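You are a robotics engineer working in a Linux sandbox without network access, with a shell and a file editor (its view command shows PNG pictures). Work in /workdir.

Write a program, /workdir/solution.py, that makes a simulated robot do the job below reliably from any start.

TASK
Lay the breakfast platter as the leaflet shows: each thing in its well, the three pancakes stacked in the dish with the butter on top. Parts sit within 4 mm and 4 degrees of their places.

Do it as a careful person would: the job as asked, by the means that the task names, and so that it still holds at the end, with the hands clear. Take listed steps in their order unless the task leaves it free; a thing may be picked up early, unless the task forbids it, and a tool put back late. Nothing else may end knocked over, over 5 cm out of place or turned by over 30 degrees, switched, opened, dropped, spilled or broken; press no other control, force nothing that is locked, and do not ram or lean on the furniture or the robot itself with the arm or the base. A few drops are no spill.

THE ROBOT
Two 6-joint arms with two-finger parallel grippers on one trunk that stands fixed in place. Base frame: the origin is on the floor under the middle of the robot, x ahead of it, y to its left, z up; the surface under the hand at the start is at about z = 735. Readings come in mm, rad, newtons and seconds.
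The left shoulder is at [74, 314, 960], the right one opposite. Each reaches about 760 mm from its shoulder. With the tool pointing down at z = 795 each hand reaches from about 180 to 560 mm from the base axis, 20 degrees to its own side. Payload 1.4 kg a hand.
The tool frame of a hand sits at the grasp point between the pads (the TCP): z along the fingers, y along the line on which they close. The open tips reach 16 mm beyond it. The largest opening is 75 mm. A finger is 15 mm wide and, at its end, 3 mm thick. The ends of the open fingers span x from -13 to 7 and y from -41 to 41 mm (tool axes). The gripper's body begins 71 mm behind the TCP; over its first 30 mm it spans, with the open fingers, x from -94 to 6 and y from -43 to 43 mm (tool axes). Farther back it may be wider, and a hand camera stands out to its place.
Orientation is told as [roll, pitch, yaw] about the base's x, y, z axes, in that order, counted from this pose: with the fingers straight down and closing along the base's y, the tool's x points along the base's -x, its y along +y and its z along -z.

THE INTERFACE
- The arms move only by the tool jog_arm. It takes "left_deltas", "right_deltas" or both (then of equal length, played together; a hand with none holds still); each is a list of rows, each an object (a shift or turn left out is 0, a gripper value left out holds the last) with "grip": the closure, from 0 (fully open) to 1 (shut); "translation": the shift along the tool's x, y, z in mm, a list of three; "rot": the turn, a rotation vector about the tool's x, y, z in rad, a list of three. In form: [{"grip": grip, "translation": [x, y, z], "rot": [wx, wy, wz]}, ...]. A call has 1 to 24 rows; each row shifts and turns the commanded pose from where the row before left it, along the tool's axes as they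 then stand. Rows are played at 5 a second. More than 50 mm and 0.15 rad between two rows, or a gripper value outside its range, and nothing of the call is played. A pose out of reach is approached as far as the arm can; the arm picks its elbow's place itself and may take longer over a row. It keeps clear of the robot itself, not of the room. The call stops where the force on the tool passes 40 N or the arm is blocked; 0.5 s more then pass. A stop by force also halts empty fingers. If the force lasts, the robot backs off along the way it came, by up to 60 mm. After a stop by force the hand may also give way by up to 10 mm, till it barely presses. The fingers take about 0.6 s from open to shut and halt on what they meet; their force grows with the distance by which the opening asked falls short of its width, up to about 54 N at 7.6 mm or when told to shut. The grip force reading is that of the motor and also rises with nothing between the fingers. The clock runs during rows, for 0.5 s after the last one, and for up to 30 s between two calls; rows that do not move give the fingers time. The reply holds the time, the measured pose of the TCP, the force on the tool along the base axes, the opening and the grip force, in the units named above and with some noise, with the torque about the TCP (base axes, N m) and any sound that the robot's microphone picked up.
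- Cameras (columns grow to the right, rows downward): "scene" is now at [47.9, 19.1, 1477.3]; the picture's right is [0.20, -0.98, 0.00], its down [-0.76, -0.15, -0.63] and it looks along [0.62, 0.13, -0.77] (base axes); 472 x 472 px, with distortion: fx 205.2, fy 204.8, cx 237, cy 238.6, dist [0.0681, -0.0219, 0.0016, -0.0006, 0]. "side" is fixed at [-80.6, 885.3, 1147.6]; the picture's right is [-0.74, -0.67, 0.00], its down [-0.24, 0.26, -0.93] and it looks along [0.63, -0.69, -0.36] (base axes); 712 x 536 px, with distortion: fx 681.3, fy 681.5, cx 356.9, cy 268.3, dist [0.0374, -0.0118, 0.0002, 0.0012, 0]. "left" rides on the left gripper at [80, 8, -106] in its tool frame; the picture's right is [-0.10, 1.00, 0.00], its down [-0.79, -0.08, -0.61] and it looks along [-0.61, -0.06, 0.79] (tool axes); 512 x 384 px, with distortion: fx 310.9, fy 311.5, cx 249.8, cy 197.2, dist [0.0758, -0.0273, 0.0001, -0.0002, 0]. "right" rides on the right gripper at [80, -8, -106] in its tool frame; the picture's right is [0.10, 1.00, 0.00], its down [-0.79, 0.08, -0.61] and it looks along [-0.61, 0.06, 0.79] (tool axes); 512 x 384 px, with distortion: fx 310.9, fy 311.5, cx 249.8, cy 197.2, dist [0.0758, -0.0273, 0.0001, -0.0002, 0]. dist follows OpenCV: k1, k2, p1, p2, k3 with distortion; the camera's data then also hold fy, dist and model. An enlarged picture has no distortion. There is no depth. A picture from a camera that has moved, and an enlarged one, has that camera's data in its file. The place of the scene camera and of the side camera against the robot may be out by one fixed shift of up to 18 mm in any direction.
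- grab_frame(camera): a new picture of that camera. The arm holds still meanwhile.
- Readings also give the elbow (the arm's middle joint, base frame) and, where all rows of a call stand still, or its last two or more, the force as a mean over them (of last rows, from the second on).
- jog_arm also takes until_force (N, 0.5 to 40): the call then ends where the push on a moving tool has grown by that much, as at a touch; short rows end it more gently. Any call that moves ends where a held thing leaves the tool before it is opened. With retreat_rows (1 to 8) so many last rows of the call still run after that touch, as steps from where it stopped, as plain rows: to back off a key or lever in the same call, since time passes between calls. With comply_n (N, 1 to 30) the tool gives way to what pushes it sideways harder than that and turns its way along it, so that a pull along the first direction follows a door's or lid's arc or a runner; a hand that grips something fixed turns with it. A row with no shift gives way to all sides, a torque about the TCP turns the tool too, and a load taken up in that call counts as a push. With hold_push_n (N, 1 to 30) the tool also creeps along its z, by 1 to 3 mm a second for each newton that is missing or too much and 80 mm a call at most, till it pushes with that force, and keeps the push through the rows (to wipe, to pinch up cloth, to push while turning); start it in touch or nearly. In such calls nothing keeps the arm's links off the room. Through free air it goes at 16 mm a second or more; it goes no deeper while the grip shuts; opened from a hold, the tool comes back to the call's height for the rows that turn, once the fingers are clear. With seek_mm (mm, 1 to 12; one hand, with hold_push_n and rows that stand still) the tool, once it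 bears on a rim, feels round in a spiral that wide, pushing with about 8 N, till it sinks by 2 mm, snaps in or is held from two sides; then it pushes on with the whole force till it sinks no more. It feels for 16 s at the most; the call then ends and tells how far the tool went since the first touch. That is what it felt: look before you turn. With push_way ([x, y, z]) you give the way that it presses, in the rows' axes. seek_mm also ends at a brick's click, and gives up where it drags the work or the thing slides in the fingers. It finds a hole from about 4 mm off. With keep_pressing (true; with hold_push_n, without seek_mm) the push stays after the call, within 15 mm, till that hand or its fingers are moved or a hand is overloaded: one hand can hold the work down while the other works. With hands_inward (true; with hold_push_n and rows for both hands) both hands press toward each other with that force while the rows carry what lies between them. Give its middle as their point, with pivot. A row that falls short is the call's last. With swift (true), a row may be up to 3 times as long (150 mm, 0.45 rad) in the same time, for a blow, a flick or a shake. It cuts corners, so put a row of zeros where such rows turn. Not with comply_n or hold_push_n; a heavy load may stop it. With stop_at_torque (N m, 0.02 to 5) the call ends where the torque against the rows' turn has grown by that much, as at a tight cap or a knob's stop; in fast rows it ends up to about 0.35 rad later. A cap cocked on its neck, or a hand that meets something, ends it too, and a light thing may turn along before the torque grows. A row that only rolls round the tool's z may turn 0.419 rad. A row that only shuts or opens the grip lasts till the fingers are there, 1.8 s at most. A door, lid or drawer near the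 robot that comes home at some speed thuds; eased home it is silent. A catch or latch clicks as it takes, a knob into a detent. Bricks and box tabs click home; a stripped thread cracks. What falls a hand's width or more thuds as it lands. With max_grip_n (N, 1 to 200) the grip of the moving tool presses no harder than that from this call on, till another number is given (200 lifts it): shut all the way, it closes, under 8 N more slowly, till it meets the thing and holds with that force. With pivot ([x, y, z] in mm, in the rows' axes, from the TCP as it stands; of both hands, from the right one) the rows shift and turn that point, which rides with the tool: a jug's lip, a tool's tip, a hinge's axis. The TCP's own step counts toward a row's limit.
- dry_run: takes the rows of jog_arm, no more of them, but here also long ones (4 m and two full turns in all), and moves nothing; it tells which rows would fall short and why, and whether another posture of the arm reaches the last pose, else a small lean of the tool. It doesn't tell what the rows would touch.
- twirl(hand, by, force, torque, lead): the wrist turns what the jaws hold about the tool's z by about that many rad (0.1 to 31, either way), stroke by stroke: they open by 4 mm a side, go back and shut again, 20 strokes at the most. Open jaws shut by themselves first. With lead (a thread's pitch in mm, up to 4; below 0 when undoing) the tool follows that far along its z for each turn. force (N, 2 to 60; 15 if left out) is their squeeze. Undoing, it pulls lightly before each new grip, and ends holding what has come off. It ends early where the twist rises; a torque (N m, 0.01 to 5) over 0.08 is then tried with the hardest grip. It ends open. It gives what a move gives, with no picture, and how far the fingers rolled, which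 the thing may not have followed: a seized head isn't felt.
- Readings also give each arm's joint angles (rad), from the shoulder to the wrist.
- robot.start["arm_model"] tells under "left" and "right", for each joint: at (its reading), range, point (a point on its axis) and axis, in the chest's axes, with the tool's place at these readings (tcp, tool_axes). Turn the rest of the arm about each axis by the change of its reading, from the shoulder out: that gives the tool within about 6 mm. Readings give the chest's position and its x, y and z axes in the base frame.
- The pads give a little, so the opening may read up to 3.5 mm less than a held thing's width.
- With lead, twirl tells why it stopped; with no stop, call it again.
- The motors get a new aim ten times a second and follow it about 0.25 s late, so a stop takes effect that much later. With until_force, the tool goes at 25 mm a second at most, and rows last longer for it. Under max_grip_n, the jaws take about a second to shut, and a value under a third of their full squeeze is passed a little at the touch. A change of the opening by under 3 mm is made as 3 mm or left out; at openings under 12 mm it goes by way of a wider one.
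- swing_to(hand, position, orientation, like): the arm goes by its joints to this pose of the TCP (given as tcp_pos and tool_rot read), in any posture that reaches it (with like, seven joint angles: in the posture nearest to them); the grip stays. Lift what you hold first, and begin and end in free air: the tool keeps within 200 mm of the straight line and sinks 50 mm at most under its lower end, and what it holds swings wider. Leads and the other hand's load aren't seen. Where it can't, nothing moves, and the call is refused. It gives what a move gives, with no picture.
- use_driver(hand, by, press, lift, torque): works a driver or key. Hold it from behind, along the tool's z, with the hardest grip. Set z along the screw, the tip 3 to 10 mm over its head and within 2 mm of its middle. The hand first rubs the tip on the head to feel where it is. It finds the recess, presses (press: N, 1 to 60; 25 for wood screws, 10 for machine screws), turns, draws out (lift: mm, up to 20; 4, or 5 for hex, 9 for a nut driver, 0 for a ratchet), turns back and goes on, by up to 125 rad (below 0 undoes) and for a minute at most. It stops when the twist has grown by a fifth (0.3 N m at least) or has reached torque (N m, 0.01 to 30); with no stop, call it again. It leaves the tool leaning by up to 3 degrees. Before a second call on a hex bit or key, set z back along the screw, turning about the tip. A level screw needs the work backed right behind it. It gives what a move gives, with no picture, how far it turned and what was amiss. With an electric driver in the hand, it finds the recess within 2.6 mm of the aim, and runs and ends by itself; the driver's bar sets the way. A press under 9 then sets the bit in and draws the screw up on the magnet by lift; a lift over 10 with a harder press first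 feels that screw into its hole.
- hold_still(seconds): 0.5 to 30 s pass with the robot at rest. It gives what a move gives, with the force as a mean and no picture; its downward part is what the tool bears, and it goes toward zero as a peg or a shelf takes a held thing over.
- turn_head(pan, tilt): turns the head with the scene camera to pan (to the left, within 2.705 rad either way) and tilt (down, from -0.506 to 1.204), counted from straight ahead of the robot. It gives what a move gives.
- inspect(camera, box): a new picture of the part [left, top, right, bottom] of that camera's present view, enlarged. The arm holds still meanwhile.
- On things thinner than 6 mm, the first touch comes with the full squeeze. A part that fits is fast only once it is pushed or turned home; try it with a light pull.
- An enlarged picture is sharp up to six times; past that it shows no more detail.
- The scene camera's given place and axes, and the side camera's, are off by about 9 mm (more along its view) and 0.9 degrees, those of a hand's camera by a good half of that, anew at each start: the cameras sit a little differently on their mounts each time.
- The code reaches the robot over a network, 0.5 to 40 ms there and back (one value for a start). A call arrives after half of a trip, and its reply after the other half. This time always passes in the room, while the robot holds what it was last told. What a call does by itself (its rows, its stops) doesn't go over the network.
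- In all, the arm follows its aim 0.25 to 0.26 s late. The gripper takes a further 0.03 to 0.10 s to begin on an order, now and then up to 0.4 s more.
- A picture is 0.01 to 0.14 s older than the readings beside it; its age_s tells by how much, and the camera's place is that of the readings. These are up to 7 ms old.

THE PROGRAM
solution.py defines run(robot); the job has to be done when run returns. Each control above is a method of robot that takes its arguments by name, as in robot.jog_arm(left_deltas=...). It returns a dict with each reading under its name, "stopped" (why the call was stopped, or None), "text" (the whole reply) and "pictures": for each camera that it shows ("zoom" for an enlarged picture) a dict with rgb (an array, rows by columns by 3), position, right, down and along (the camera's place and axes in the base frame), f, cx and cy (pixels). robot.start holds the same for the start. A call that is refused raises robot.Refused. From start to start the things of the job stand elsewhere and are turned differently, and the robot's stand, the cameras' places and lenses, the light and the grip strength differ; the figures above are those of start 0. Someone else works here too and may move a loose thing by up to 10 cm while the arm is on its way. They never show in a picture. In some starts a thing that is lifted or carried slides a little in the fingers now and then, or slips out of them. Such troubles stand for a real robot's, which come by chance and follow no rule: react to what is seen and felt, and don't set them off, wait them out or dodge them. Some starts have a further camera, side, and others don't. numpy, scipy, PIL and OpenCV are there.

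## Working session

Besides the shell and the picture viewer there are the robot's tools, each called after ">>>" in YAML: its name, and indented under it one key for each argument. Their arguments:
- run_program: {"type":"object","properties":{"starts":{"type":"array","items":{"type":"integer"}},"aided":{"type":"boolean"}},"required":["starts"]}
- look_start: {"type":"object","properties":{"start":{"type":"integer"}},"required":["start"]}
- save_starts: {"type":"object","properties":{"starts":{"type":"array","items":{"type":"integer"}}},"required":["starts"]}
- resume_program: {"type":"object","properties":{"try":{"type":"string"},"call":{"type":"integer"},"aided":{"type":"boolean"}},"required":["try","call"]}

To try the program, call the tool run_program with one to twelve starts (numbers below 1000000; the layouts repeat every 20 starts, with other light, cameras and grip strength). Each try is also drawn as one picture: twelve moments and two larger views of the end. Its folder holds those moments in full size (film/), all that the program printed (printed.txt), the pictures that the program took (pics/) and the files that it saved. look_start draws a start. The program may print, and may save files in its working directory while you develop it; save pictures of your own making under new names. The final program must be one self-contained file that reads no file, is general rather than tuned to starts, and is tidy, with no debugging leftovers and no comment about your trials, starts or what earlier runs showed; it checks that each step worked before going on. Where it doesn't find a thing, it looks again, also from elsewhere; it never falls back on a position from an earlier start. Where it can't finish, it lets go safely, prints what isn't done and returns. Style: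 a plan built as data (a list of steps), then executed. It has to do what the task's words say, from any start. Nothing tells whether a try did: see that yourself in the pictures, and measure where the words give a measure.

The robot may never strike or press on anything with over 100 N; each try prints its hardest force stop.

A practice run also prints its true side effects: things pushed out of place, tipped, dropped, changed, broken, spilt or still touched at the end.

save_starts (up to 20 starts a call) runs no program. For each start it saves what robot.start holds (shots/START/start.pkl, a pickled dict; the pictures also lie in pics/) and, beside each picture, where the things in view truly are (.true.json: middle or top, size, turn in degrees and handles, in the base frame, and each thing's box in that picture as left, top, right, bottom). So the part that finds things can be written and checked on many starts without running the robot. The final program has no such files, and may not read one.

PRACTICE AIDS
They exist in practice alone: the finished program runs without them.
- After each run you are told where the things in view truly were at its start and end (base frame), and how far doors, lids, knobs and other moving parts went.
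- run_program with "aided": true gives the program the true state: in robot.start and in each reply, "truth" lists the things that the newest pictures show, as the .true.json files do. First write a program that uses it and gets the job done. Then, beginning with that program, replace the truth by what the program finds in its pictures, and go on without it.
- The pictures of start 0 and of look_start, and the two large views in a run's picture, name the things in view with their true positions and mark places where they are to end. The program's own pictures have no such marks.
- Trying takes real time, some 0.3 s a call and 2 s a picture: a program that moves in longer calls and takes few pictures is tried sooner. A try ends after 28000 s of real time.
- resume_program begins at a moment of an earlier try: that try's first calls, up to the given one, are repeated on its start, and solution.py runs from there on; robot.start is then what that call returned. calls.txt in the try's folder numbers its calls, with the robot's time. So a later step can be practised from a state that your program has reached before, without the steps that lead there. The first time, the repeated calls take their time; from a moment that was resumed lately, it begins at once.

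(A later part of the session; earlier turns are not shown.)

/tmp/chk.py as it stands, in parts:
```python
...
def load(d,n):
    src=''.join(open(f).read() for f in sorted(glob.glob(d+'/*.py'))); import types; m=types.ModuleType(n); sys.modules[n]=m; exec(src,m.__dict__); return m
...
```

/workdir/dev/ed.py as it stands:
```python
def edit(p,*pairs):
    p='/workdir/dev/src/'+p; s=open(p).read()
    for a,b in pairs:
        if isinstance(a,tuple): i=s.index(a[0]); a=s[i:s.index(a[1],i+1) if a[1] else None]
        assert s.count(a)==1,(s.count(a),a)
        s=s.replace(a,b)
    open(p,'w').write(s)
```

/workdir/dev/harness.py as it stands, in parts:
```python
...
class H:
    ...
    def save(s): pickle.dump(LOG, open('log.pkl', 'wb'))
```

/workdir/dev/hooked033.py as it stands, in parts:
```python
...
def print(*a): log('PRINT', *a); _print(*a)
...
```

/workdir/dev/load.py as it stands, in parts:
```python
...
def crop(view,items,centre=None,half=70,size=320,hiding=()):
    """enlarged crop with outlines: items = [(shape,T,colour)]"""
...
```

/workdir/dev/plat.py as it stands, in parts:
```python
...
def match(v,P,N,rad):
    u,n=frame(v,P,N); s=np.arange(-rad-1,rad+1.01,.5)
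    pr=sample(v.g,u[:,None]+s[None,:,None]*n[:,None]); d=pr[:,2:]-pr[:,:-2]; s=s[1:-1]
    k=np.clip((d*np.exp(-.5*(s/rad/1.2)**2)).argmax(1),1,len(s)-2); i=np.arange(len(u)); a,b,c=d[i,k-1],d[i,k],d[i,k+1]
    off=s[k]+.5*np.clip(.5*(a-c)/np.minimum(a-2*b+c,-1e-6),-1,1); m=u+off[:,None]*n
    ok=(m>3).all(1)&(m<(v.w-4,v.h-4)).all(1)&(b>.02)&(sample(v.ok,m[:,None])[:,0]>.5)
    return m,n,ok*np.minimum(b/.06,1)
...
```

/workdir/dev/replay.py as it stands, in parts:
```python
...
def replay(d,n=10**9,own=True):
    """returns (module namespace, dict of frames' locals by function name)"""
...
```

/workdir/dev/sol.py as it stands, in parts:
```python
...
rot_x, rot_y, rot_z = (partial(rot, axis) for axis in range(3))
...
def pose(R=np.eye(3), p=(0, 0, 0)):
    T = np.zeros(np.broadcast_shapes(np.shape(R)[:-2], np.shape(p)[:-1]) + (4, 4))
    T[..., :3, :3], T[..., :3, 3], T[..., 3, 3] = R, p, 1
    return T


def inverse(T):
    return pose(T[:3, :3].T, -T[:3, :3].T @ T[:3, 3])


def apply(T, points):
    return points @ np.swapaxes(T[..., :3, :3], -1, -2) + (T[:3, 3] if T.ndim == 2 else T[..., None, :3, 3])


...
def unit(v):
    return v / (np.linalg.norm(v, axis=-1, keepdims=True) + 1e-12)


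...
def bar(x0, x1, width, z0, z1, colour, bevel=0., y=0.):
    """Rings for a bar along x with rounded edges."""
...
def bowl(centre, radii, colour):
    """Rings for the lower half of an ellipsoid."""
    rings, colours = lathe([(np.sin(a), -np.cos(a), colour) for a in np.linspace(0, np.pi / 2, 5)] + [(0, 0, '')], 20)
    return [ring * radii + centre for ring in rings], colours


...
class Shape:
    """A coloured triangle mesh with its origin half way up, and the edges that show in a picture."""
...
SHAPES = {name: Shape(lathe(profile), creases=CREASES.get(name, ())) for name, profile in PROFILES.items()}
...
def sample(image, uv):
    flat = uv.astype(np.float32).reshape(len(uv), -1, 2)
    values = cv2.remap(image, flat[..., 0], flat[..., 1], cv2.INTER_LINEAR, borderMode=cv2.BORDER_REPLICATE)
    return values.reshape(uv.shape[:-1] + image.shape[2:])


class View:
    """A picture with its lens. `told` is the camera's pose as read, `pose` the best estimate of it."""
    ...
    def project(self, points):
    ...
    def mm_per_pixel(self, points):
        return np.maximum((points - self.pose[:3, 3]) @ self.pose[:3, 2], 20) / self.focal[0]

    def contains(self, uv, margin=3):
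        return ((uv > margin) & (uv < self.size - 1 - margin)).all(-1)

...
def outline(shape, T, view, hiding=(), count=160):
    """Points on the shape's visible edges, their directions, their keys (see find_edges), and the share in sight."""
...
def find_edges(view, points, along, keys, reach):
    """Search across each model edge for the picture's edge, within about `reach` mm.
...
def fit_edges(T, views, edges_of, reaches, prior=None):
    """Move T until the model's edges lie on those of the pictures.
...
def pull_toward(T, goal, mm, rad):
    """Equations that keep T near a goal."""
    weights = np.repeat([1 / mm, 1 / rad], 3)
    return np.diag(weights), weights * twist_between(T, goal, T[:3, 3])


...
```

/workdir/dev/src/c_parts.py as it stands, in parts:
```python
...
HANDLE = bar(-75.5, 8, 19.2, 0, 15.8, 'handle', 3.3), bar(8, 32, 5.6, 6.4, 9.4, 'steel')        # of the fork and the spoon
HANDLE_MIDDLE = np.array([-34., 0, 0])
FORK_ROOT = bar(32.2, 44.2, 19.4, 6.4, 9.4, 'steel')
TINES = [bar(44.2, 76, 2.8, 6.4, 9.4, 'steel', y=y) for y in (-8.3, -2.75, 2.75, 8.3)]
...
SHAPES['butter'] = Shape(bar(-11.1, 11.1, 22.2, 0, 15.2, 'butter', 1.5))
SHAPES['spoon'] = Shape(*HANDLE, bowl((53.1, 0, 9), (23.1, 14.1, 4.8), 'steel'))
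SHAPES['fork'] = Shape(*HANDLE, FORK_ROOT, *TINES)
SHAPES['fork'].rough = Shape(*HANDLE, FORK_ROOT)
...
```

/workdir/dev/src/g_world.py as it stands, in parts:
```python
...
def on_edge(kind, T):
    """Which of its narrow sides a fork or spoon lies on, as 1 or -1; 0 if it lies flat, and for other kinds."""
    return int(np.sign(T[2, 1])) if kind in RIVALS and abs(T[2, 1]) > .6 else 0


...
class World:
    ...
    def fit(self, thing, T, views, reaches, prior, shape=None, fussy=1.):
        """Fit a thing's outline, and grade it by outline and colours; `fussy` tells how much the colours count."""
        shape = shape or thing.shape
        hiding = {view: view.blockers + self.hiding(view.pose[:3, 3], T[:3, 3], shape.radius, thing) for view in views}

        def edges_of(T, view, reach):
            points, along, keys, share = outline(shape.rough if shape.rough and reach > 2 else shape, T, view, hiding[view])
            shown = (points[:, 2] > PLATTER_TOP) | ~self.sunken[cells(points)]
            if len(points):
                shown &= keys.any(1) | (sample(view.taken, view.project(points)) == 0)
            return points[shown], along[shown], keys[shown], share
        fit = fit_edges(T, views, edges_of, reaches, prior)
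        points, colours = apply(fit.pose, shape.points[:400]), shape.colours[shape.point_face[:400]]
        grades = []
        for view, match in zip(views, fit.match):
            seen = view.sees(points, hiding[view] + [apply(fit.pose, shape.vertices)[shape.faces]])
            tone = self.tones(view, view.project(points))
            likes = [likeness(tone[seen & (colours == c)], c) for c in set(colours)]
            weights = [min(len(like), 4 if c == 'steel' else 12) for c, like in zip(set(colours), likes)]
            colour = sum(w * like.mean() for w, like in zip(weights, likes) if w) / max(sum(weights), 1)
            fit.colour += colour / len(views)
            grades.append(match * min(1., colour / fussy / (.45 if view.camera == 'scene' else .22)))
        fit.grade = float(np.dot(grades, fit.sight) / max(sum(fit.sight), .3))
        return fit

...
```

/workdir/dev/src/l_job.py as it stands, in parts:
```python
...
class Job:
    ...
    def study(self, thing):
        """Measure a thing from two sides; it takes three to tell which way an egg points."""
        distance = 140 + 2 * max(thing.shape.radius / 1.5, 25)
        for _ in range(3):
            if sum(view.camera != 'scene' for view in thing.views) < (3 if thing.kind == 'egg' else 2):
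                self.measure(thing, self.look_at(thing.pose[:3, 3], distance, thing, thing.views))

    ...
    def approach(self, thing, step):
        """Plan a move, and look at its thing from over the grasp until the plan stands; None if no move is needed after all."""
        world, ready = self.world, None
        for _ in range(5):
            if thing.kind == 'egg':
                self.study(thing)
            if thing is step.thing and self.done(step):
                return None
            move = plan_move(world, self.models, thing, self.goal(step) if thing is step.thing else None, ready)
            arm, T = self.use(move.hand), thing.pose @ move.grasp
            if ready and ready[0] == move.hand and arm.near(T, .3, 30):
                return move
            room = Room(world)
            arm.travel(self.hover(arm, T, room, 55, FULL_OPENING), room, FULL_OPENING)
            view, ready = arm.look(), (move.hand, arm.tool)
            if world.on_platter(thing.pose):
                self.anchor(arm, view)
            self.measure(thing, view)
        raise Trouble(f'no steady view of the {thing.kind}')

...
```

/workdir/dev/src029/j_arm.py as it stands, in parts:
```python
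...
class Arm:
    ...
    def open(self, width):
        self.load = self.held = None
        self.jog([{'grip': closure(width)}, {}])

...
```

```bash
cd /workdir/dev && python - <<'EOF'
import pickle,glob
for r,kind in (('019_start3','spoon'),('024_start15','spoon'),('012_start1','fork'),('030_start82','fork')):
    try: start,calls=pickle.load(open(f'/workdir/runs/{r}/calls.pkl','rb'))
    except Exception as e: print(r,e); continue
    last=None
    for i,(n,k,d) in enumerate(calls):
        for t in d.get('truth') or []:
            if kind in t['name']:
                cur=(round(t['tilt']/15)*15,)
                if cur!=last: print(r,i,t['centre'],t['yaw'],t['tilt']); last=cur
        if 'left the tool' in d.get('text',''): print(r,i,'SLIP')
EOF
cat > flatpics.py <<'EOF'
import pickle, numpy as np, cv2, sol as S
from PIL import Image, ImageDraw
rows={0:[],180:[]}
for r in ('142','143','145','147'):
    start,calls=pickle.load(open(f'/workdir/runs/061_start{r}/calls.pkl','rb')); seen=[]
    for i,(name,k,d) in enumerate(calls):
        if name!='grab_frame' or k['camera']=='scene': continue
        t=[t for t in d.get('truth') or [] if 'spoon' in t['name']]
        if not t or t[0]['tilt'] not in rows or t[0]['centre'][2]>752: continue
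        t=t[0]; cam=k['camera']; p=dict(d['pictures'][cam]); p['rgb']=cv2.imdecode(p['rgb'],1); v=S.View(p,cam)
        a=(t['yaw']+90)*S.DEG; cc=np.array(t['centre'])+53*np.array([np.cos(a),np.sin(a),0]); c=v.project(cc)
        if not v.contains(c,40) or np.linalg.norm(v.pose[:3,3]-cc)>230 or c[1]>250: continue
        h=42/v.mm_per_pixel(cc)
        im=Image.fromarray(p['rgb']).crop((int(c[0]-h),int(c[1]-h),int(c[0]+h),int(c[1]+h))).resize((240,240),Image.LANCZOS)
        ImageDraw.Draw(im).text((3,3),f"{r} {i} tilt {t['tilt']}",fill='black'); rows[t['tilt']].append(im)
print({k:len(v) for k,v in rows.items()})
sh=Image.new('RGB',(240*8,240*4))
for j,k in enumerate(rows):
    for i,t in enumerate(rows[k][:16]): sh.paste(t,(240*(i%8),240*(2*j+i//8)))
sh.save('/workdir/pics/flatpics.png')
EOF
python flatpics.py
```

```text
019_start3 0 [386.0, -286.0, 751.0] -89.0 0
019_start3 394 SLIP
019_start3 700 SLIP
024_start15 0 [278.0, -386.0, 751.0] -94.0 0
024_start15 107 SLIP
024_start15 278 SLIP
024_start15 542 SLIP
012_start1 866 SLIP
030_start82 [Errno 2] No such file or directory: '/workdir/runs/030_start82/calls.pkl'
{0: 3, 180: 15}
```

View /workdir/pics/flatpics.png

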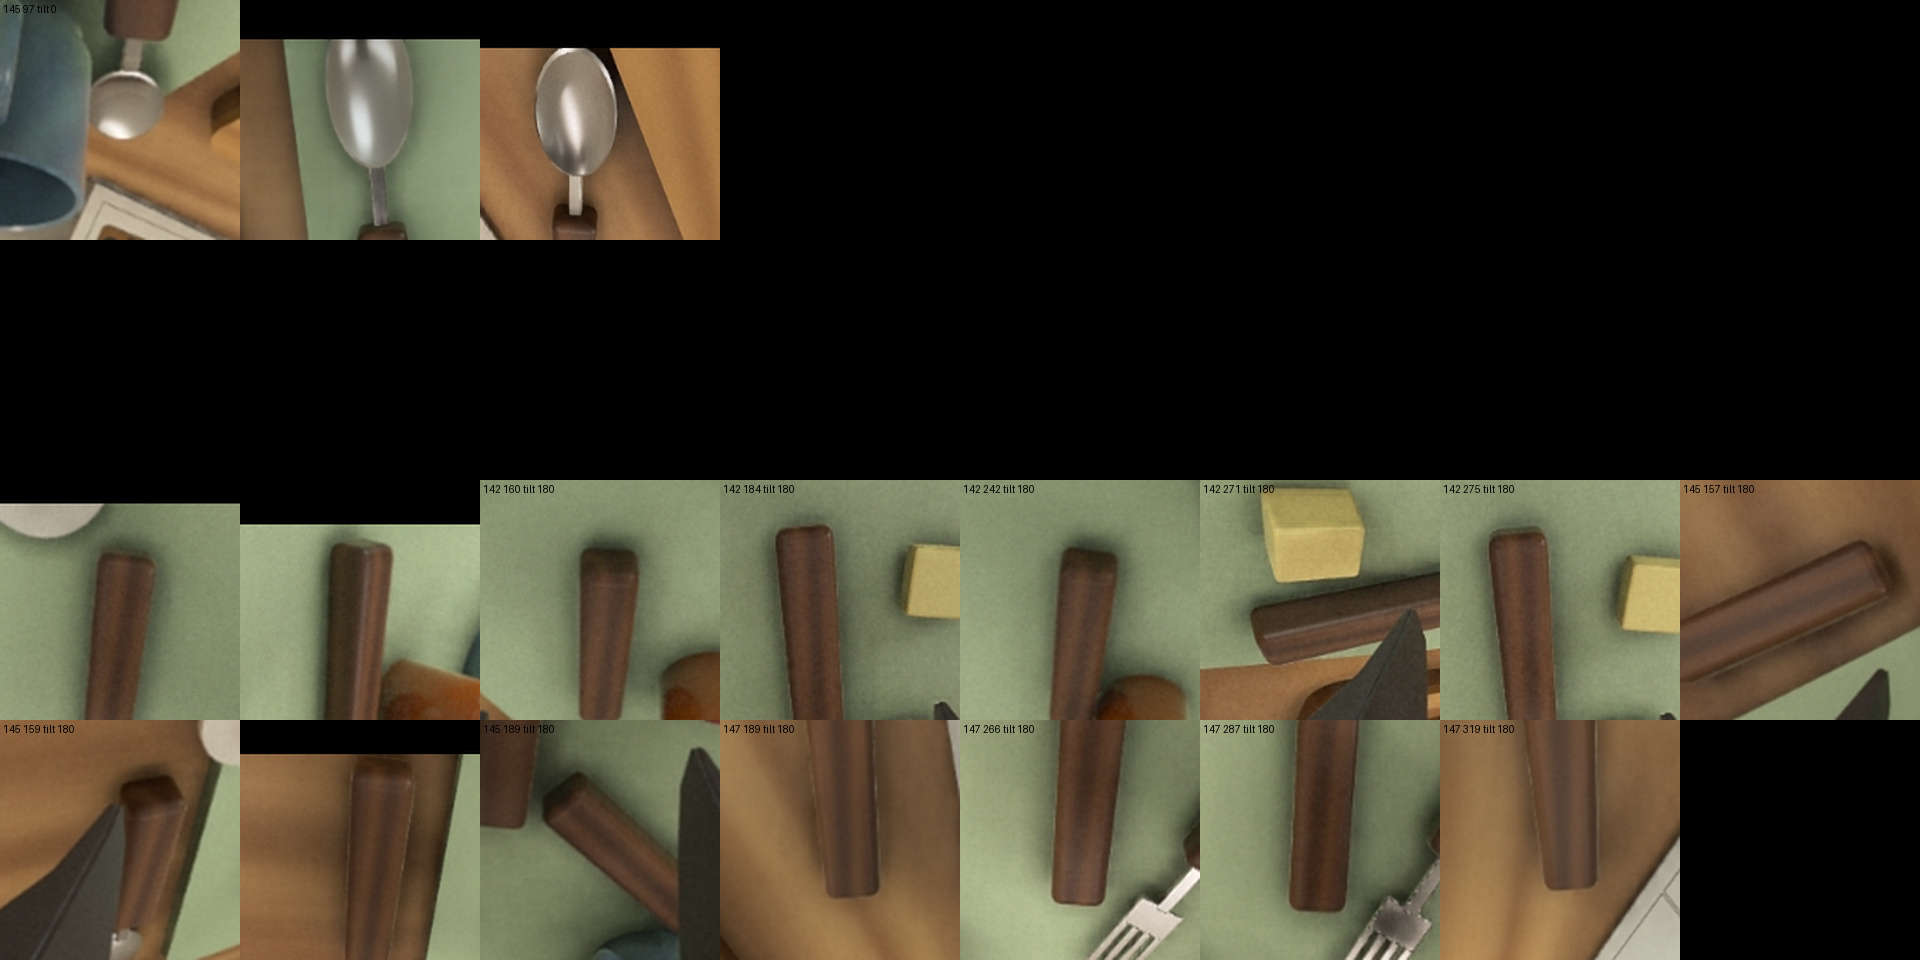

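```bash
cd /workdir/dev && cat > grain.py <<'EOF'
import pickle, re, numpy as np, cv2, sol as S
from PIL import Image, ImageDraw
rows={}
for r in ('142','143','145','147'):
    start,calls=pickle.load(open(f'/workdir/runs/061_start{r}/calls.pkl','rb'))
    for i,(name,k,d) in enumerate(calls):
        if name!='grab_frame' or k['camera']=='scene': continue
        for kind in ('spoon','fork'):
            t=[t for t in d.get('truth') or [] if kind in t['name']]
            if not t or t[0]['tilt'] not in (0,180) or t[0]['centre'][2]>752: continue
            t=t[0]; cam=k['camera']; p=dict(d['pictures'][cam]); p['rgb']=cv2.imdecode(p['rgb'],1); v=S.View(p,cam)
            a=(t['yaw']+(90 if t['tilt']==0 else -90))*S.DEG; T=S.pose(S.rot_z(a),np.array(t['centre']))
            hc=S.apply(T,np.array([-34.,0,8])); c=v.project(hc); way=v.pose[:3,3]-hc
            if not v.contains(c,40) or np.linalg.norm(way)>260 or c[1]>260 or S.unit(way)[2]<.7: continue
            g=np.mgrid[30:-30:-.33,-100:90:.5]; P=np.dstack([g[1],g[0],8+0*g[0]])
            im=S.sample(p['rgb'],v.project(S.apply(T,P))); im=np.clip((im/255.)**.8*400,0,255).astype(np.uint8)
            im=Image.fromarray(im); ImageDraw.Draw(im).text((3,3),f"{r} {i} {kind} tilt {t['tilt']}",fill='black'); rows.setdefault((kind,t['tilt']),[]).append(im)
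print({k:len(v) for k,v in rows.items()})
sh=Image.new('RGB',(380*5,182*6))
for j,k in enumerate(sorted(rows)):
    L=rows[k]; L=L[::max(len(L)//6,1)][:6]
    for i,t in enumerate(L): sh.paste(t,(380*j,182*i))
sh.crop((0,0,1520,1092)).save('/workdir/pics/grain.png')
EOF
python grain.py
```

```text
{('spoon', 0): 9, ('fork', 0): 14, ('spoon', 180): 15, ('fork', 180): 2}
```

View /workdir/pics/grain.png

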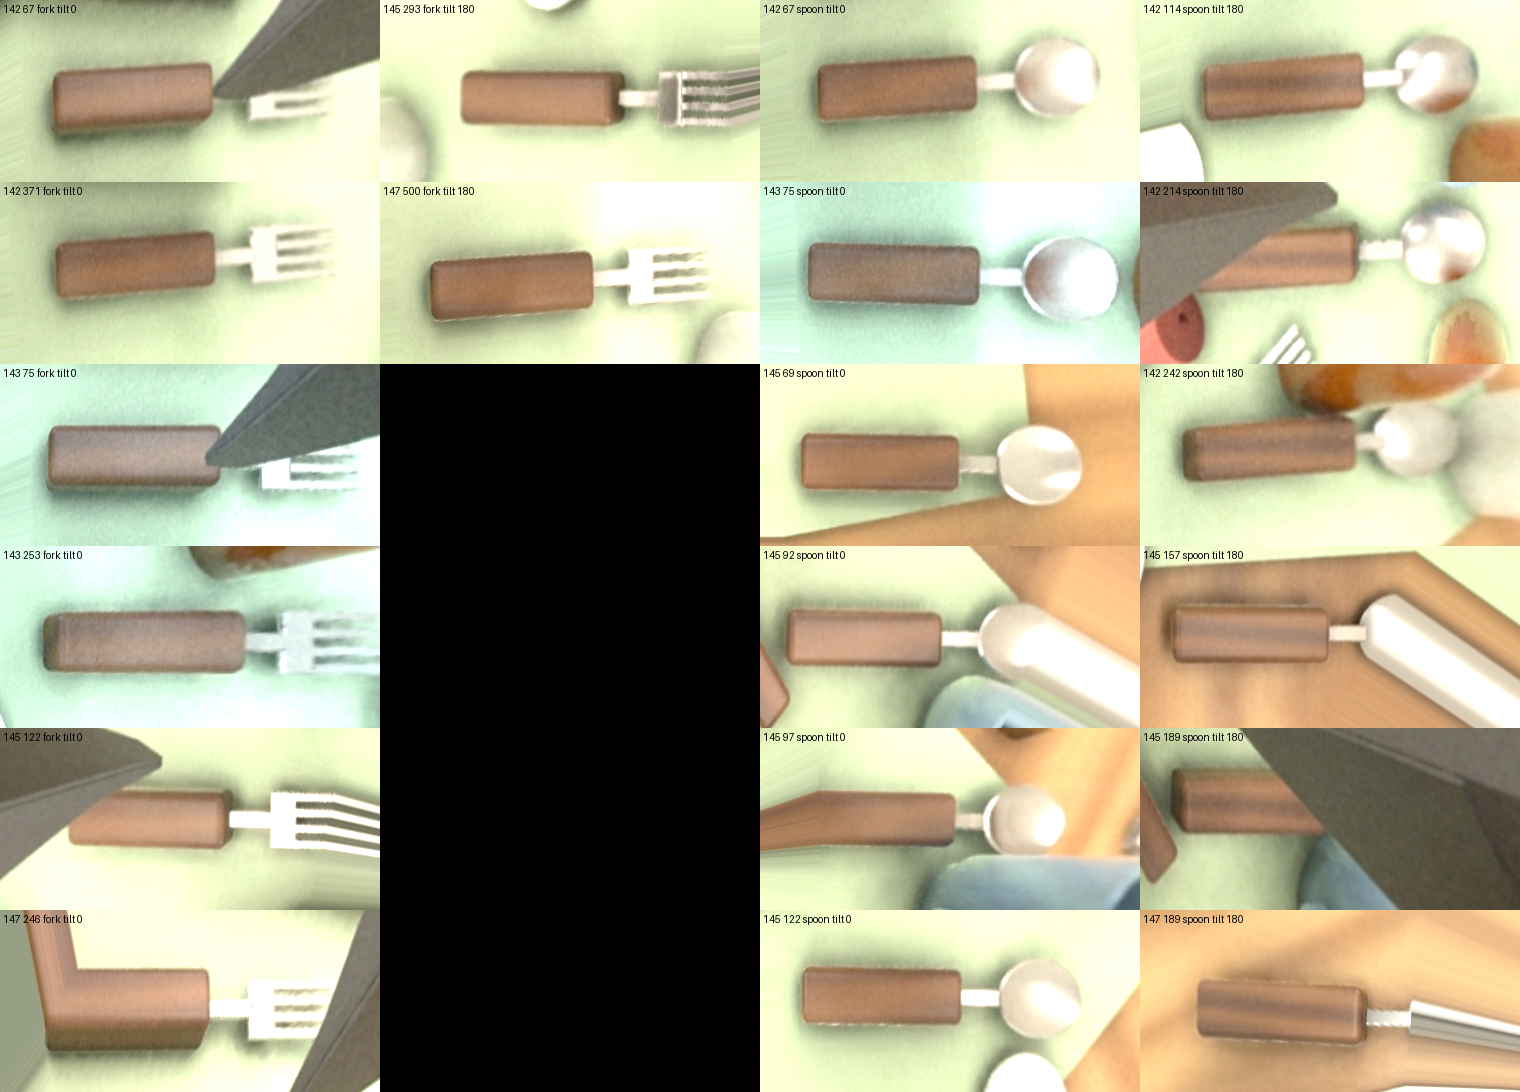

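```bash
cd /workdir/dev && grep -l REPLAY *.py; cat replay.py 2>/dev/null | head -60; sed -n 165,200p src/d_vision.py
```

```text
hook.py
hooked033.py
replay.py
resnap.py
snap.py
"""python replay.py RUNDIR [ncalls]: run the present code on the logged replies"""
import sys,pickle,cv2,os,glob
sys.path.insert(0,'/workdir')
class Stop(BaseException): pass
class Fake:
    class Refused(Exception): pass
    def __init__(s,d,n=10**9):
        s.start,s.calls=pickle.load(open(glob.glob(f'/workdir/runs/{d}*')[0]+'/calls.pkl','rb')); s.i=0; s.n=min(n,len(s.calls))
    def __getattr__(s,name):
        def call(**k):
            if s.i>=s.n: raise Stop()
            n,k0,r=s.calls[s.i]
            if n!=name: print('DIVERGED at',s.i,n,name); raise Stop()
            s.i+=1
            if 'refused' in r: raise s.Refused(r['refused'])
            return dict(r,pictures={c:dict(p,rgb=cv2.imdecode(p['rgb'],1)) for c,p in r['pictures'].items()})
        return call
def replay(d,n=10**9,own=True):
    """returns (module namespace, dict of frames' locals by function name)"""
    src=open(glob.glob(f'/workdir/runs/{d}*')[0]+'/solution.py' if own else '/workdir/solution.py').read()
    import types; S=types.ModuleType('S'); sys.modules['S']=S; exec(compile(src,'S','exec'),S.__dict__); S.REPLAY=True; fr={}
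    try: S.run(Fake(d,n))
    except Stop as e:
        tb=e.__traceback__
        while tb: fr[tb.tb_frame.f_code.co_name]=tb.tb_frame.f_locals; tb=tb.tb_next
    return S,fr
if __name__=='__main__':
    S,fr=replay(sys.argv[1],int(sys.argv[2]) if len(sys.argv)>2 else 10**9,False); print('\n'.join(S.LINES))
                terms.append((np.zeros((1, 6)), np.zeros(1), np.zeros(1), np.ones(1)))
                continue
            across, offset, strength = find_edges(view, points, along, keys, reach)
            J = np.c_[across, np.cross(points - shift - about, across)]
            terms.append((J, offset + across @ shift, strength, view.mm_per_pixel(points)))
        A, b = prior(T) if prior else (np.zeros((0, 6)), np.zeros(0))
        x = np.zeros(6)
        for softness in (1, .5, .3, .3):
            H, g, parts = A.T @ A + np.diag([.003] * 3 + [4.] * 3), A.T @ b, []
            for view, shift, (J, offset, strength, pixel) in zip(views, shifts, terms):
                miss = (offset - J @ x - J[:, :3] @ shift) / (softness * reach + .3 * pixel)
                weighted = J.T * (clearness(strength) / (1 + miss ** 2) ** 2 / (.3 + .1 * reach + pixel) ** 2)
                Hv, gv = weighted @ J, weighted @ offset
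                K = np.linalg.inv(Hv[:3, :3] + np.eye(3) / view.slack ** 2 * (len(views) > 1 or prior is not None or 1e6))
                H, g = H + Hv - Hv[:, :3] @ K @ Hv[:3], g + gv - Hv[:, :3] @ K @ gv[:3]
                parts.append((K, Hv, gv))
            x = np.linalg.solve(H, g)
            shifts = np.array([K @ (gv[:3] - Hv[:3] @ x) for K, Hv, gv in parts])
        T = twisted(T, x, about)
    misses = [(np.abs(offset - J @ x - J[:, :3] @ shift) / (.45 + .7 * pixel), strength)
              for shift, (J, offset, strength, pixel) in zip(shifts, terms)]
    match = [np.mean(clearness(strength) * (miss < 1)) for miss, strength in misses]
    closeness = np.mean([np.mean(clearness(strength) / (1 + 16 * miss ** 2)) for miss, strength in misses])
    contrast = np.mean([np.mean(np.sqrt(strength) * np.exp(-1.5 * miss ** 2)) for miss, strength in misses])
    return Fit(T, H, match, sight, closeness, contrast)


def best_of(fits):
    return max(fits, key=lambda fit: fit.merit)


def pull_toward(T, goal, mm, rad):
    """Equations that keep T near a goal."""
    weights = np.repeat([1 / mm, 1 / rad], 3)
    return np.diag(weights), weights * twist_between(T, goal, T[:3, 3])
```

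```bash
cd /workdir/dev && cat > side1.py <<'EOF'
import sys, pickle, numpy as np
from replay import replay
r,n=sys.argv[1],int(sys.argv[2])
S,fr=replay('061_start'+r,n); job=fr['_lay']['s']; th=fr['_lay']['thing']
pickle.dump([th.pose,[(v.rgb,v.focal,v.centre,v.lens,v.pose,v.camera,v.blockers) for v in th.views]],open(f'/tmp/side_{r}_{n}.pkl','wb'))
EOF
(for a in "142 96" "142 138" "147 248"; do timeout 560 python side1.py $a & done; wait); ls /tmp/side_*
```

```text
dropped spoon ([413.0, -303.0, 755.0], -26.0, 90) seen (array([ 423.8, -305.6,  756.2]), array([ 0.,  1., -0.]))
before spoon ([413.0, -303.0, 755.0], -26.0, 90) seen (array([ 425.3, -304.9,  755.8]), array([ 0., -1.,  0.]))
dropped spoon ([413.0, -303.0, 755.0], -26.0, 90) seen (array([ 423.8, -305.6,  756.2]), array([ 0.,  1., -0.]))
before spoon ([413.0, -303.0, 755.0], -26.0, 90) seen (array([ 425.3, -304.9,  755.8]), array([ 0., -1.,  0.]))
tipped spoon ([379.0, -287.0, 751.0], 118.0, 180) seen (array([ 386.9, -291.5,  762.1]), array([-0.2, -0. ,  1. ]))
dropped spoon ([474.0, -347.0, 753.0], 152.0, 90) seen (array([ 488.4, -345.7,  753.2]), array([-0. , -1. ,  0.1]))
before spoon ([474.0, -347.0, 753.0], 152.0, 90) seen (array([ 489.8, -349. ,  751.6]), array([ 0. , -1. ,  0.1]))
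dropped spoon ([275.0, 317.0, 751.0], 93.0, 0) seen (array([272.9, 321.7, 751.8]), array([0., 0., 1.]))
dropped spoon ([545.0, -1.0, 743.0], -175.0, 0) seen (array([547.9,   7.9, 743. ]), array([0., 0., 1.]))
dropped spoon ([525.0, -21.0, 743.0], 152.0, 0) seen (array([523.4, -11.7, 751. ]), array([0., 0., 1.]))
dropped spoon ([566.0, 174.0, 743.0], 160.0, 180) seen (array([566.2, 183.3, 742.9]), array([-0.,  0.,  1.]))
dropped spoon ([559.0, 122.0, 743.0], -14.0, 180) seen (array([558.4, 131.5, 743.1]), array([-0.,  0.,  1.]))
dropped spoon ([306.0, -332.0, 755.0], 9.0, 90) seen (array([ 314.5, -325.7,  755.5]), array([0., 1., 0.]))
before spoon ([306.0, -332.0, 755.0], 9.0, 90) seen (array([ 316.6, -325.8,  754.7]), array([ 0.,  1., -0.]))
/tmp/side_142_138.pkl
/tmp/side_142_96.pkl
/tmp/side_147_248.pkl
```

```bash
cd /workdir/dev && cat > side2.py <<'EOF'
import pickle, glob, numpy as np, cv2, sol as S
from PIL import Image, ImageDraw
np.set_printoptions(precision=2,suppress=True)
tiles=[]
for f in sorted(glob.glob('/tmp/side_*.pkl')):
    T,vs=pickle.load(open(f,'rb'))
    for rgb,fo,ce,le,po,cam,bl in vs:
        v=S.View(dict(rgb=rgb,f=fo[0],fy=fo[1],cx=ce[0],cy=ce[1],dist=le,right=po[:3,0],down=po[:3,1],along=po[:3,2],position=po[:3,3]),cam)
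        sc=[]
        stem=S.Shape(*S.HANDLE)
        f0=S.fit_edges(T,[v],lambda T,v,r:S.outline(stem,T,v,bl),(3,2,1.5,1,1),lambda X:S.pull_toward(X,T,2,1.5*S.DEG))
        c=v.project(S.apply(f0.pose,np.array([45.,0,0]))); h=45/v.mm_per_pixel(T[:3,3])
        im=Image.fromarray(rgb.clip(0,255).astype(np.uint8)).transform((500,500),Image.EXTENT,(c[0]-h+.5,c[1]-h+.5,c[0]+h+.5,c[1]+h+.5),Image.BICUBIC); D=ImageDraw.Draw(im)
        for R,col in ((np.eye(3),'red'),(S.rot_x(np.pi),'blue')):
            P=f0.pose@S.pose(R); pts,al,keys,_=S.outline(S.SHAPES['spoon'],P,v,bl,400); m=S.apply(S.inverse(P),pts)[:,0]>33
            if m.sum()<5: sc.append(0); continue
            _,off,st=S.find_edges(v,pts[m],al[m],0*keys[m],1)
            sc.append(np.mean(np.sqrt(st)*np.exp(-(off/.8)**2)))
            for u in (v.project(pts[m][::3])-c+h)/h*250: D.point(tuple(u),fill=col)
        w=S.unit(po[:3,3]-S.apply(T,np.array([53.,0,0])))@T[:3,:3]
        print(f,cam,np.array(sc),w); tiles.append(im)
sh=Image.new('RGB',(1500,1000))
for i,t in enumerate(tiles): sh.paste(t,(500*(i//2),500*(i%2)))
sh.save('/workdir/pics/side2.png')
EOF
python side2.py
```

```text
/tmp/side_142_138.pkl scene [0.19 0.15] [-0.64 -0.77 -0.05]
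/tmp/side_142_138.pkl right [0.22 0.2 ] [-0.66 -0.75 -0.02]
/tmp/side_142_96.pkl right [0.16 0.15] [-0.05 -1.   -0.02]
/tmp/side_142_96.pkl right [0.15 0.04] [-0.78 -0.62 -0.04]
/tmp/side_147_248.pkl right [0.1  0.05] [-0.17  0.99  0.03]
/tmp/side_147_248.pkl right [0.24 0.04] [ 0.25  0.97 -0.04]
```

View /workdir/pics/side2.png

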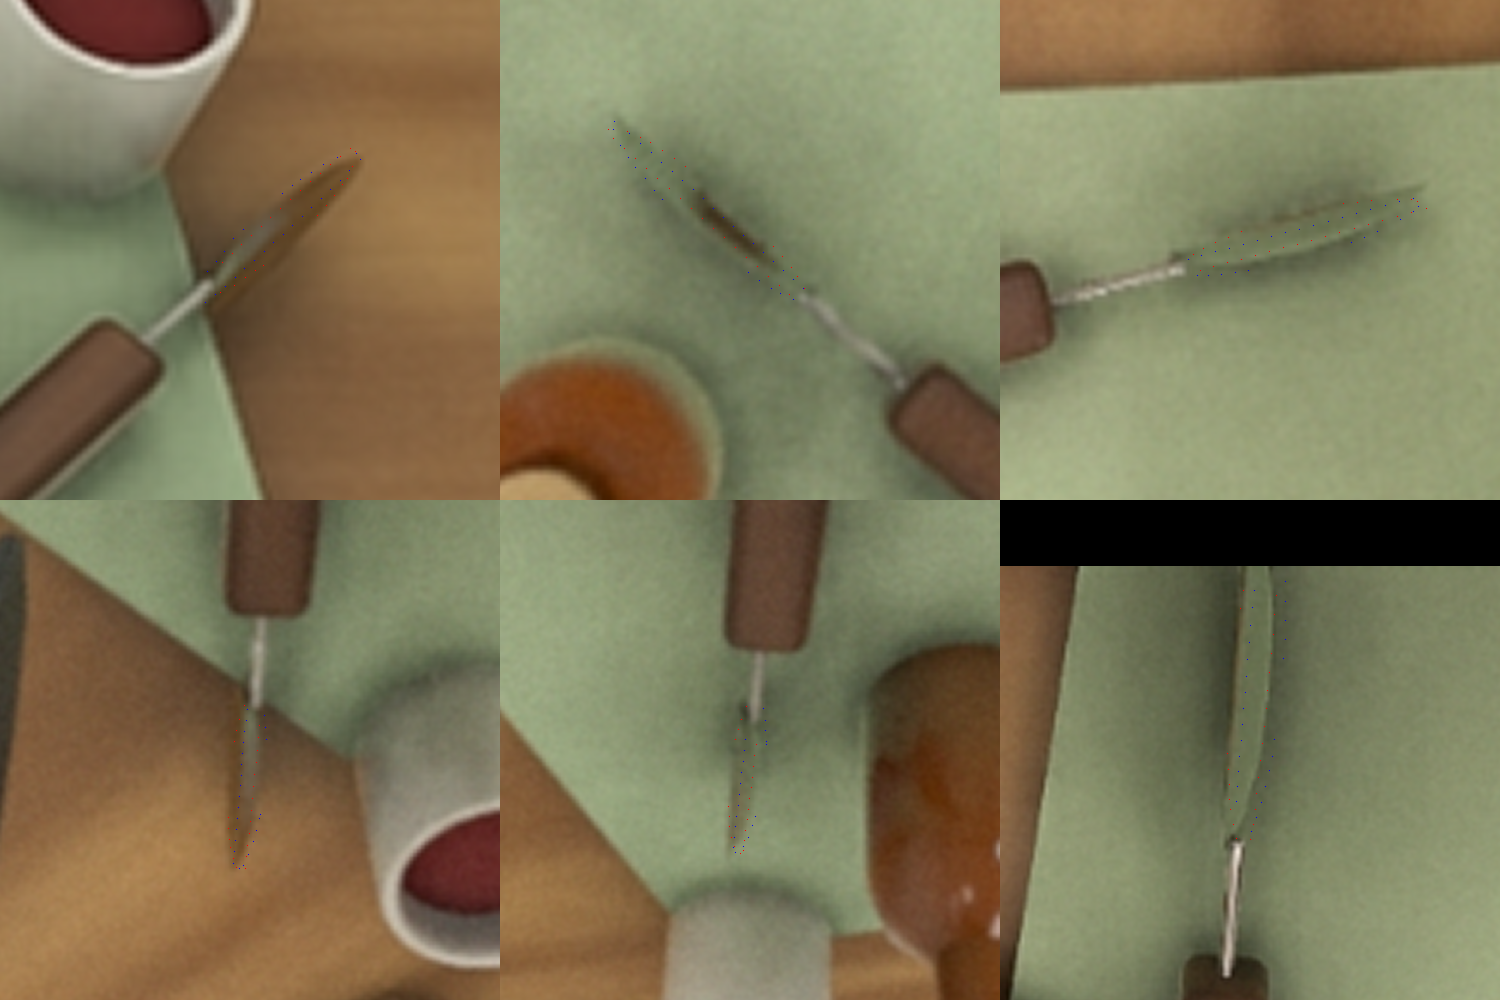

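```bash
cd /workdir/dev && cat > side3.py <<'EOF'
import pickle, glob, numpy as np, cv2, sol as S
np.set_printoptions(precision=2,suppress=True,linewidth=200)
cases=[]; stem=S.Shape(*S.HANDLE)
for f in sorted(glob.glob('/tmp/side_*.pkl')):
    T,vs=pickle.load(open(f,'rb'))
    for rgb,fo,ce,le,po,cam,bl in vs:
        v=S.View(dict(rgb=rgb,f=fo[0],fy=fo[1],cx=ce[0],cy=ce[1],dist=le,right=po[:3,0],down=po[:3,1],along=po[:3,2],position=po[:3,3]),cam)
        f0=S.fit_edges(T,[v],lambda T,v,r:S.outline(stem,T,v,bl),(3,2,1.5,1,1),lambda X:S.pull_toward(X,T,2,1.5*S.DEG))
        cases.append((f0.pose@S.pose(S.rot_x(np.pi)),v,bl))
def score(shape,P,v,bl):
    best=0
    for dz in (-.8,-.4,0,.4,.8):
        Q=P@S.pose(p=(0,0,dz))
        pts,al,keys,_=S.outline(shape,Q,v,bl,400); m=S.apply(S.inverse(Q),pts)[:,0]>31
        _,off,st=S.find_edges(v,pts[m],al[m],0*keys[m],1)
        best=max(best,np.mean(np.sqrt(st)*np.exp(-(off/.6)**2)))
    return best
for z in (9,9.5,10,10.5,11):
  for d in (4,4.8,5.6):
    sh=S.Shape(*S.HANDLE,S.bowl((53.1,0,z),(23.1,14.1,d),'steel'))
    a=np.array([score(sh,P,v,bl) for P,v,bl in cases]); b=np.array([score(sh,P@S.pose(S.rot_x(np.pi)),v,bl) for P,v,bl in cases])
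    print(z,d,a,b,'%.3f %.3f'%(a.mean(),b.mean()))
EOF
python side3.py
```

```text
9 4 [0.21 0.25 0.16 0.12 0.11 0.14] [0.16 0.22 0.17 0.14 0.11 0.21] 0.165 0.168
9 4.8 [0.16 0.18 0.16 0.08 0.08 0.09] [0.18 0.22 0.16 0.13 0.12 0.21] 0.126 0.171
9 5.6 [0.15 0.18 0.15 0.07 0.07 0.08] [0.2  0.23 0.16 0.12 0.11 0.18] 0.116 0.166
9.5 4 [0.2  0.26 0.16 0.18 0.14 0.28] [0.17 0.21 0.16 0.14 0.11 0.22] 0.203 0.170
9.5 4.8 [0.19 0.22 0.17 0.17 0.15 0.23] [0.17 0.21 0.16 0.13 0.12 0.21] 0.187 0.166
9.5 5.6 [0.15 0.21 0.15 0.13 0.1  0.19] [0.2  0.22 0.15 0.12 0.12 0.19] 0.157 0.166
10 4 [0.18 0.26 0.15 0.18 0.14 0.28] [0.17 0.18 0.11 0.11 0.11 0.14] 0.200 0.138
10 4.8 [0.19 0.2  0.16 0.21 0.15 0.31] [0.15 0.18 0.1  0.12 0.11 0.19] 0.204 0.143
10 5.6 [0.22 0.2  0.15 0.18 0.14 0.23] [0.19 0.19 0.1  0.11 0.11 0.17] 0.188 0.145
10.5 4 [0.14 0.24 0.15 0.18 0.14 0.29] [0.14 0.15 0.06 0.09 0.11 0.1 ] 0.189 0.110
10.5 4.8 [0.2  0.2  0.16 0.2  0.16 0.28] [0.13 0.16 0.07 0.09 0.11 0.09] 0.197 0.109
10.5 5.6 [0.22 0.17 0.14 0.18 0.15 0.22] [0.14 0.16 0.07 0.11 0.12 0.12] 0.180 0.120
11 4 [0.12 0.15 0.1  0.18 0.14 0.28] [0.13 0.1  0.06 0.11 0.11 0.09] 0.159 0.100
11 4.8 [0.19 0.18 0.1  0.2  0.16 0.3 ] [0.11 0.1  0.07 0.09 0.1  0.09] 0.188 0.093
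11 5.6 [0.22 0.19 0.1  0.18 0.15 0.23] [0.09 0.1  0.07 0.08 0.1  0.09] 0.176 0.087
```

```bash
cd /workdir/dev && cat >> side3.py <<'EOF'
print()
sh=S.Shape(*S.HANDLE,S.bowl((53.1,0,10.4),(23.1,14.1,4.8),'mirror'))
for P,v,bl in cases:
    o=[]
    for Q in (P,P@S.pose(S.rot_x(np.pi))):
        f=S.fit_edges(Q,[v],lambda T,v,r:S.outline(sh,T,v,bl),(2,1.5,1,1),lambda X:S.pull_toward(X,Q,2,1.5*S.DEG)); o+=[f.contrast,f.closeness,f.match[0]]
    print(np.array(o[:3])-o[3:], np.array(o))
EOF
python side3.py | tail -6
```

```text
[0.01 0.05 0.01] [0.34 0.49 0.83 0.34 0.44 0.82]
[0.03 0.01 0.06] [0.37 0.51 0.93 0.34 0.5  0.87]
[0.   0.02 0.03] [0.28 0.41 0.9  0.27 0.39 0.87]
[0.03 0.05 0.09] [0.32 0.4  0.96 0.29 0.35 0.87]
[0.01 0.01 0.07] [0.38 0.51 0.95 0.37 0.5  0.88]
[0.05 0.05 0.08] [0.39 0.49 0.92 0.34 0.44 0.84]
```

```bash
cd /workdir/dev && python - <<'EOF'
import sys; sys.path.insert(0,'/workdir/dev')
from ed import edit
edit('c_parts.py',("SHAPES['spoon'] = Shape(*HANDLE, bowl((53.1, 0, 9), (23.1, 14.1, 4.8), 'steel'))\n",
"""SHAPES['spoon'] = Shape(*HANDLE, bowl(*BOWL, 'steel'))
SHAPES['spoon on edge'] = Shape(*HANDLE, bowl(*BOWL, 'green'))      # its bowl then mirrors what it lies on
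"""),("FORK_ROOT = bar(","BOWL = (53.1, 0, 10.4), (23.1, 14.1, 4.8)\nFORK_ROOT = bar("))
edit('g_world.py',("        shape = shape or thing.shape\n","        shape = shape or SHAPES['spoon on edge' if thing.kind == 'spoon' and on_edge(thing.kind, T) else thing.kind]\n"))
edit('l_job.py',("            if thing.kind == 'egg':\n                self.study(thing)","            if thing.kind == 'egg' or on_edge(thing.kind, thing.pose):\n                self.study(thing)"))
EOF
bash build.sh hook.py edge.py; for r in 142 143 147; do echo == $r; grep -n "dropped" ../runs/061_start$r/log.txt | grep -B1 "TRUTH.*\(596\|632\|538.0\)" | cut -c1-150; done; grep -A14 "^\[34[0-9]\] dropped\|^\[35[0-9]\] dropped" ../runs/061_start147/log.txt | cut -c1-150 | head -30; ls *.py | tr '\n' ' '
```

```text
== 142
232:[291] dropped 42
265:[331] TRUTH dropped spoon [596.0, 216.0, 747.0] 99.00 90 seen [ 531.5 -123.6  746.4] [0. 1. 0.]
== 143
68:[119] dropped 42
94:[142] TRUTH dropped spoon [632.0, 79.0, 747.0] 111.00 90 seen [409.6 255.1 764.7] [-0.1  0.1  1. ]
== 147
283:[341] dropped 42
313:[366] TRUTH dropped spoon [538.0, 25.0, 747.0] 103.00 90 seen [ 323.9 -122.2  788. ] [-0.  0.  1.]
[341] dropped 42
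[349] anchor [-0. -0.  0.] [-0.  0.  0.]
[349] confirm cruet p[ 455.6 -362.8  788.1] z[-0.01 -0.    1.  ] g0.81 m0.81 s1.00 [-0.1  0.1 -0. ] -0.06
[349] confirm cup p[ 477.7 -194.5  772.4] z[-0.  0.  1.] g0.93 m0.93 s1.00 [-0. -0. -0.] -0.06
[349] confirm pot p[ 417.5 -289.8  763. ] z[ 0.01 -0.    1.  ] g0.99 m0.99 s1.00 [-0.1  0.  -0. ] -0.34
[349] confirm egg cup p[385.  330.6 761.9] z[0. 0. 1.] g0.84 m0.84 s1.00 [-0.  -0.1 -0. ] -0.04
[349] confirm napkin p[ 349.6 -150.9  760.5] z[ 0.97 -0.22 -0.04] g0.97 m0.97 s1.00 [-0.1 -0.  -0. ] 0.03
[349] confirm dish p[453.7 509.5 756.8] z[-0. -0.  1.] g0.96 m0.96 s1.00 [0.1 0.  0. ] 1.44
[349] confirm egg p[485.6 273.  756.7] z[ 0.58 -0.63 -0.51] g0.87 m0.87 s1.00 [-0.1 -0.1 -0. ] -1.06
[349] confirm lid p[ 383.5 -402.7  756.4] z[-0.56  0.39  0.73] g0.76 m0.76 s1.00 [-0.1 -0.4  0.1] -2.14
[349] confirm pancake p[311.2 486.2 755.2] z[0.   0.01 1.  ] g0.95 m0.95 s1.00 [0. 0. 0.] -0.02
[349] confirm pancake p[313.8 362.8 755.1] z[ 0.01 -0.01  1.  ] g0.96 m0.96 s1.00 [-0.1  0.3 -0. ] 0.17
[349] confirm pancake p[221.1 451.6 755. ] z[ 0. -0.  1.] g0.94 m0.94 s1.00 [ 0. -0. -0.] -0.10
[349] confirm fork p[ 297.3 -215.4  750.8] z[0. 0. 1.] g0.98 m0.98 s1.00 [-0.  0. -0.] -0.03
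[349] confirm butter p[181.7 289.6 747.3] z[-0.34 -0.15  0.93] g0.67 m0.67 s0.81 [-0.4 -0.   0. ] 1.50
a9.py a9b.py aims.py bm1.py brief.py cal.py cam.py clean031.py clean033.py clean046.py clean052.py clean053.py clear.py cmp.py cu1.py cu2.py cu3.py cyc.py cyc2.py data.py dd1.py di1.py drop.py drop2.py dset.py ed.py edge.py edgepics.py eg7.py ends.py exp1.py exp10.py exp11.py exp2.py exp3.py exp4.py exp5.py exp6.py exp7.py exp8.py exp9.py exp_body.py f1.py f2.py f3.py f4.py f5.py f6.py f7.py fitbody.py fitbody2.py fitplay.py flatpics.py fr.py fr2.py fr3.py g1.py g2.py gp1.py gp2.py gr1.py grain.py gs1.py gv.py gw.py gx.py gy.py gz.py harness.py he1.py he2.py he3.py he4.py he5.py he6.py hook.py hooked033.py judge.py kin.py load.py mem1.py mkanch.py mv1.py nw1.py op2.py op3.py p1.py p2.py p3.py ph1.py plat.py po1.py replay.py resnap.py resume.py ro1.py ro2.py ro3.py ro4.py same.py sc1.py sc2.py sc3.py se1.py seq.py show.py shuttle.py side1.py side2.py side3.py sl1.py smoke.py snap.py sol.py sp1.py sp2.py sp3.py sp4.py sp5.py t1.py t10.py t11.py t2.py t3.py t4.py t44.py t44b.py t44c.py t47.py t49.py t5.py t55.py t55b.py t6.py t7.py t8.py t9.py tools_list.py track.py truth.py v1.py v2.py v3.py v4.py v5.py v6.py v7.py vis.py wy1.py 
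```

```bash
cd /workdir/dev && cat snap.py | head -40; for r in 142 143 147; do echo == $r; awk -v r=$r '/dropped 42/{n=NR} {L[NR]=$0} /TRUTH dropped spoon \[(596|632|538)/{for(i=n;i<=NR;i++) if (L[i] ~ /spoon/) print substr(L[i],1,120); exit}' ../runs/061_start$r/log.txt; done
```

```text
# ---- dev snapshots
import zlib
SNAPS = []
_vinit = View.__init__
def _vi(s, p, c): _vinit(s, p, c); s.idx = len(CALLS)
View.__init__ = _vi
import io
class _P(pickle.Pickler):
    def persistent_id(s, o):
        if isinstance(o, Spy): return ('robot',)
        if isinstance(o, View): return ('view', id(o), o.idx, o.camera, o.pose, o.slack, o.blockers)
        if isinstance(o, type) and o.__name__ in ('Job', 'Arm', 'ArmModel', 'World', 'Thing', 'Step', 'Move', 'Fit'): return ('class', o.__name__)
def _wrap(cls, name):
    f = getattr(cls, name)
    def g(s, *a, **k):
        b = io.BytesIO(); _P(b).dump((s, a, k)); SNAPS.append((len(CALLS), name, zlib.compress(b.getvalue(), 1)))
        return f(s, *a, **k)
    setattr(cls, name, g)
for _n in ('measure', 'measure_held', 'spot', 'anchor', 'pick', 'approach', 'deliver', 'survey'):
    if hasattr(Job, _n): _wrap(Job, _n)
_run2 = run
def run(robot):
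    try: _run2(robot)
    finally:
        if not REPLAY: pickle.dump(SNAPS, open('snaps.pkl', 'wb'))
== 142
[312] spot spoon p[ 692.9 -555.   743.3] z[ 0. -0.  1.] g0.28 m0.47 s1.00
[314] spot spoon p[538.1 205.7 754.7] z[-0.02 -0.    1.  ] g0.42 m0.46 s0.75
[318] spot spoon p[605.9 220.9 742.9] z[ 0. -0.  1.] g0.60 m0.60 s1.00
[322] spot spoon p[627.1 -36.7 748.4] z[ 1.    0.02 -0.  ] g0.51 m0.52 s1.00
[326] spot spoon p[595.8 139.5 782.5] z[-0.01  0.    1.  ] g0.47 m0.47 s0.79
[330] spot spoon p[ 531.5 -123.6  746.4] z[ 0.03 -1.    0.05] g0.80 m0.84 s0.63
[331] TRUTH dropped spoon [596.0, 216.0, 747.0] 99.00 90 seen [ 531.5 -123.6  746.4] [0. 1. 0.]
== 143
[127] spot spoon p[654.2   9.8 742.9] z[0. 0. 1.] g0.34 m0.52 s1.00
[129] spot spoon p[653.1   9.5 743.4] z[-0.  0.  1.] g0.55 m0.55 s0.88
[133] spot spoon p[626.5  71.6 742.9] z[-0. -0.  1.] g0.65 m0.65 s0.88
[135] spot spoon p[626.9  73.4 748.3] z[0.93 0.37 0.  ] g0.68 m0.68 s0.73
[139] spot spoon p[658.9   8.1 742.9] z[ 0. -0.  1.] g0.32 m0.32 s0.72
[141] spot spoon p[409.6 255.1 764.7] z[-0.07  0.13  0.99] g0.79 m0.79 s0.61
[142] TRUTH dropped spoon [632.0, 79.0, 747.0] 111.00 90 seen [409.6 255.1 764.7] [-0.1  0.1  1. ]
== 147
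[349] spot spoon p[ 346.3 -107.5  763.8] z[-0.01 -0.06  1.  ] g0.24 m0.41 s1.00
[351] spot spoon p[541.1  32.9 742.9] z[-0.  0.  1.] g0.56 m0.56 s1.00
[353] spot spoon p[540.7  34.4 743. ] z[ 0. -0.  1.] g0.48 m0.49 s1.00
[355] spot spoon p[595.1 124.9 748.7] z[ 0.99 -0.14  0.  ] g0.65 m0.65 s0.75
[357] spot spoon p[ 439.2 -102.4  770.8] z[ 0.05 -0.04  1.  ] g0.23 m0.45 s0.94
[359] spot spoon p[375.7 270.4 758.2] z[-0.01  0.    1.  ] g0.20 m0.46 s0.88
[363] spot spoon p[ 421.1 -126.8  799.6] z[-0.03  0.02  1.  ] g0.50 m0.72 s0.48
[365] spot spoon p[ 323.9 -122.2  788. ] z[-0.03  0.04  1.  ] g0.72 m0.72 s0.62
[366] TRUTH dropped spoon [538.0, 25.0, 747.0] 103.00 90 seen [ 323.9 -122.2  788. ] [-0.  0.  1.]
```

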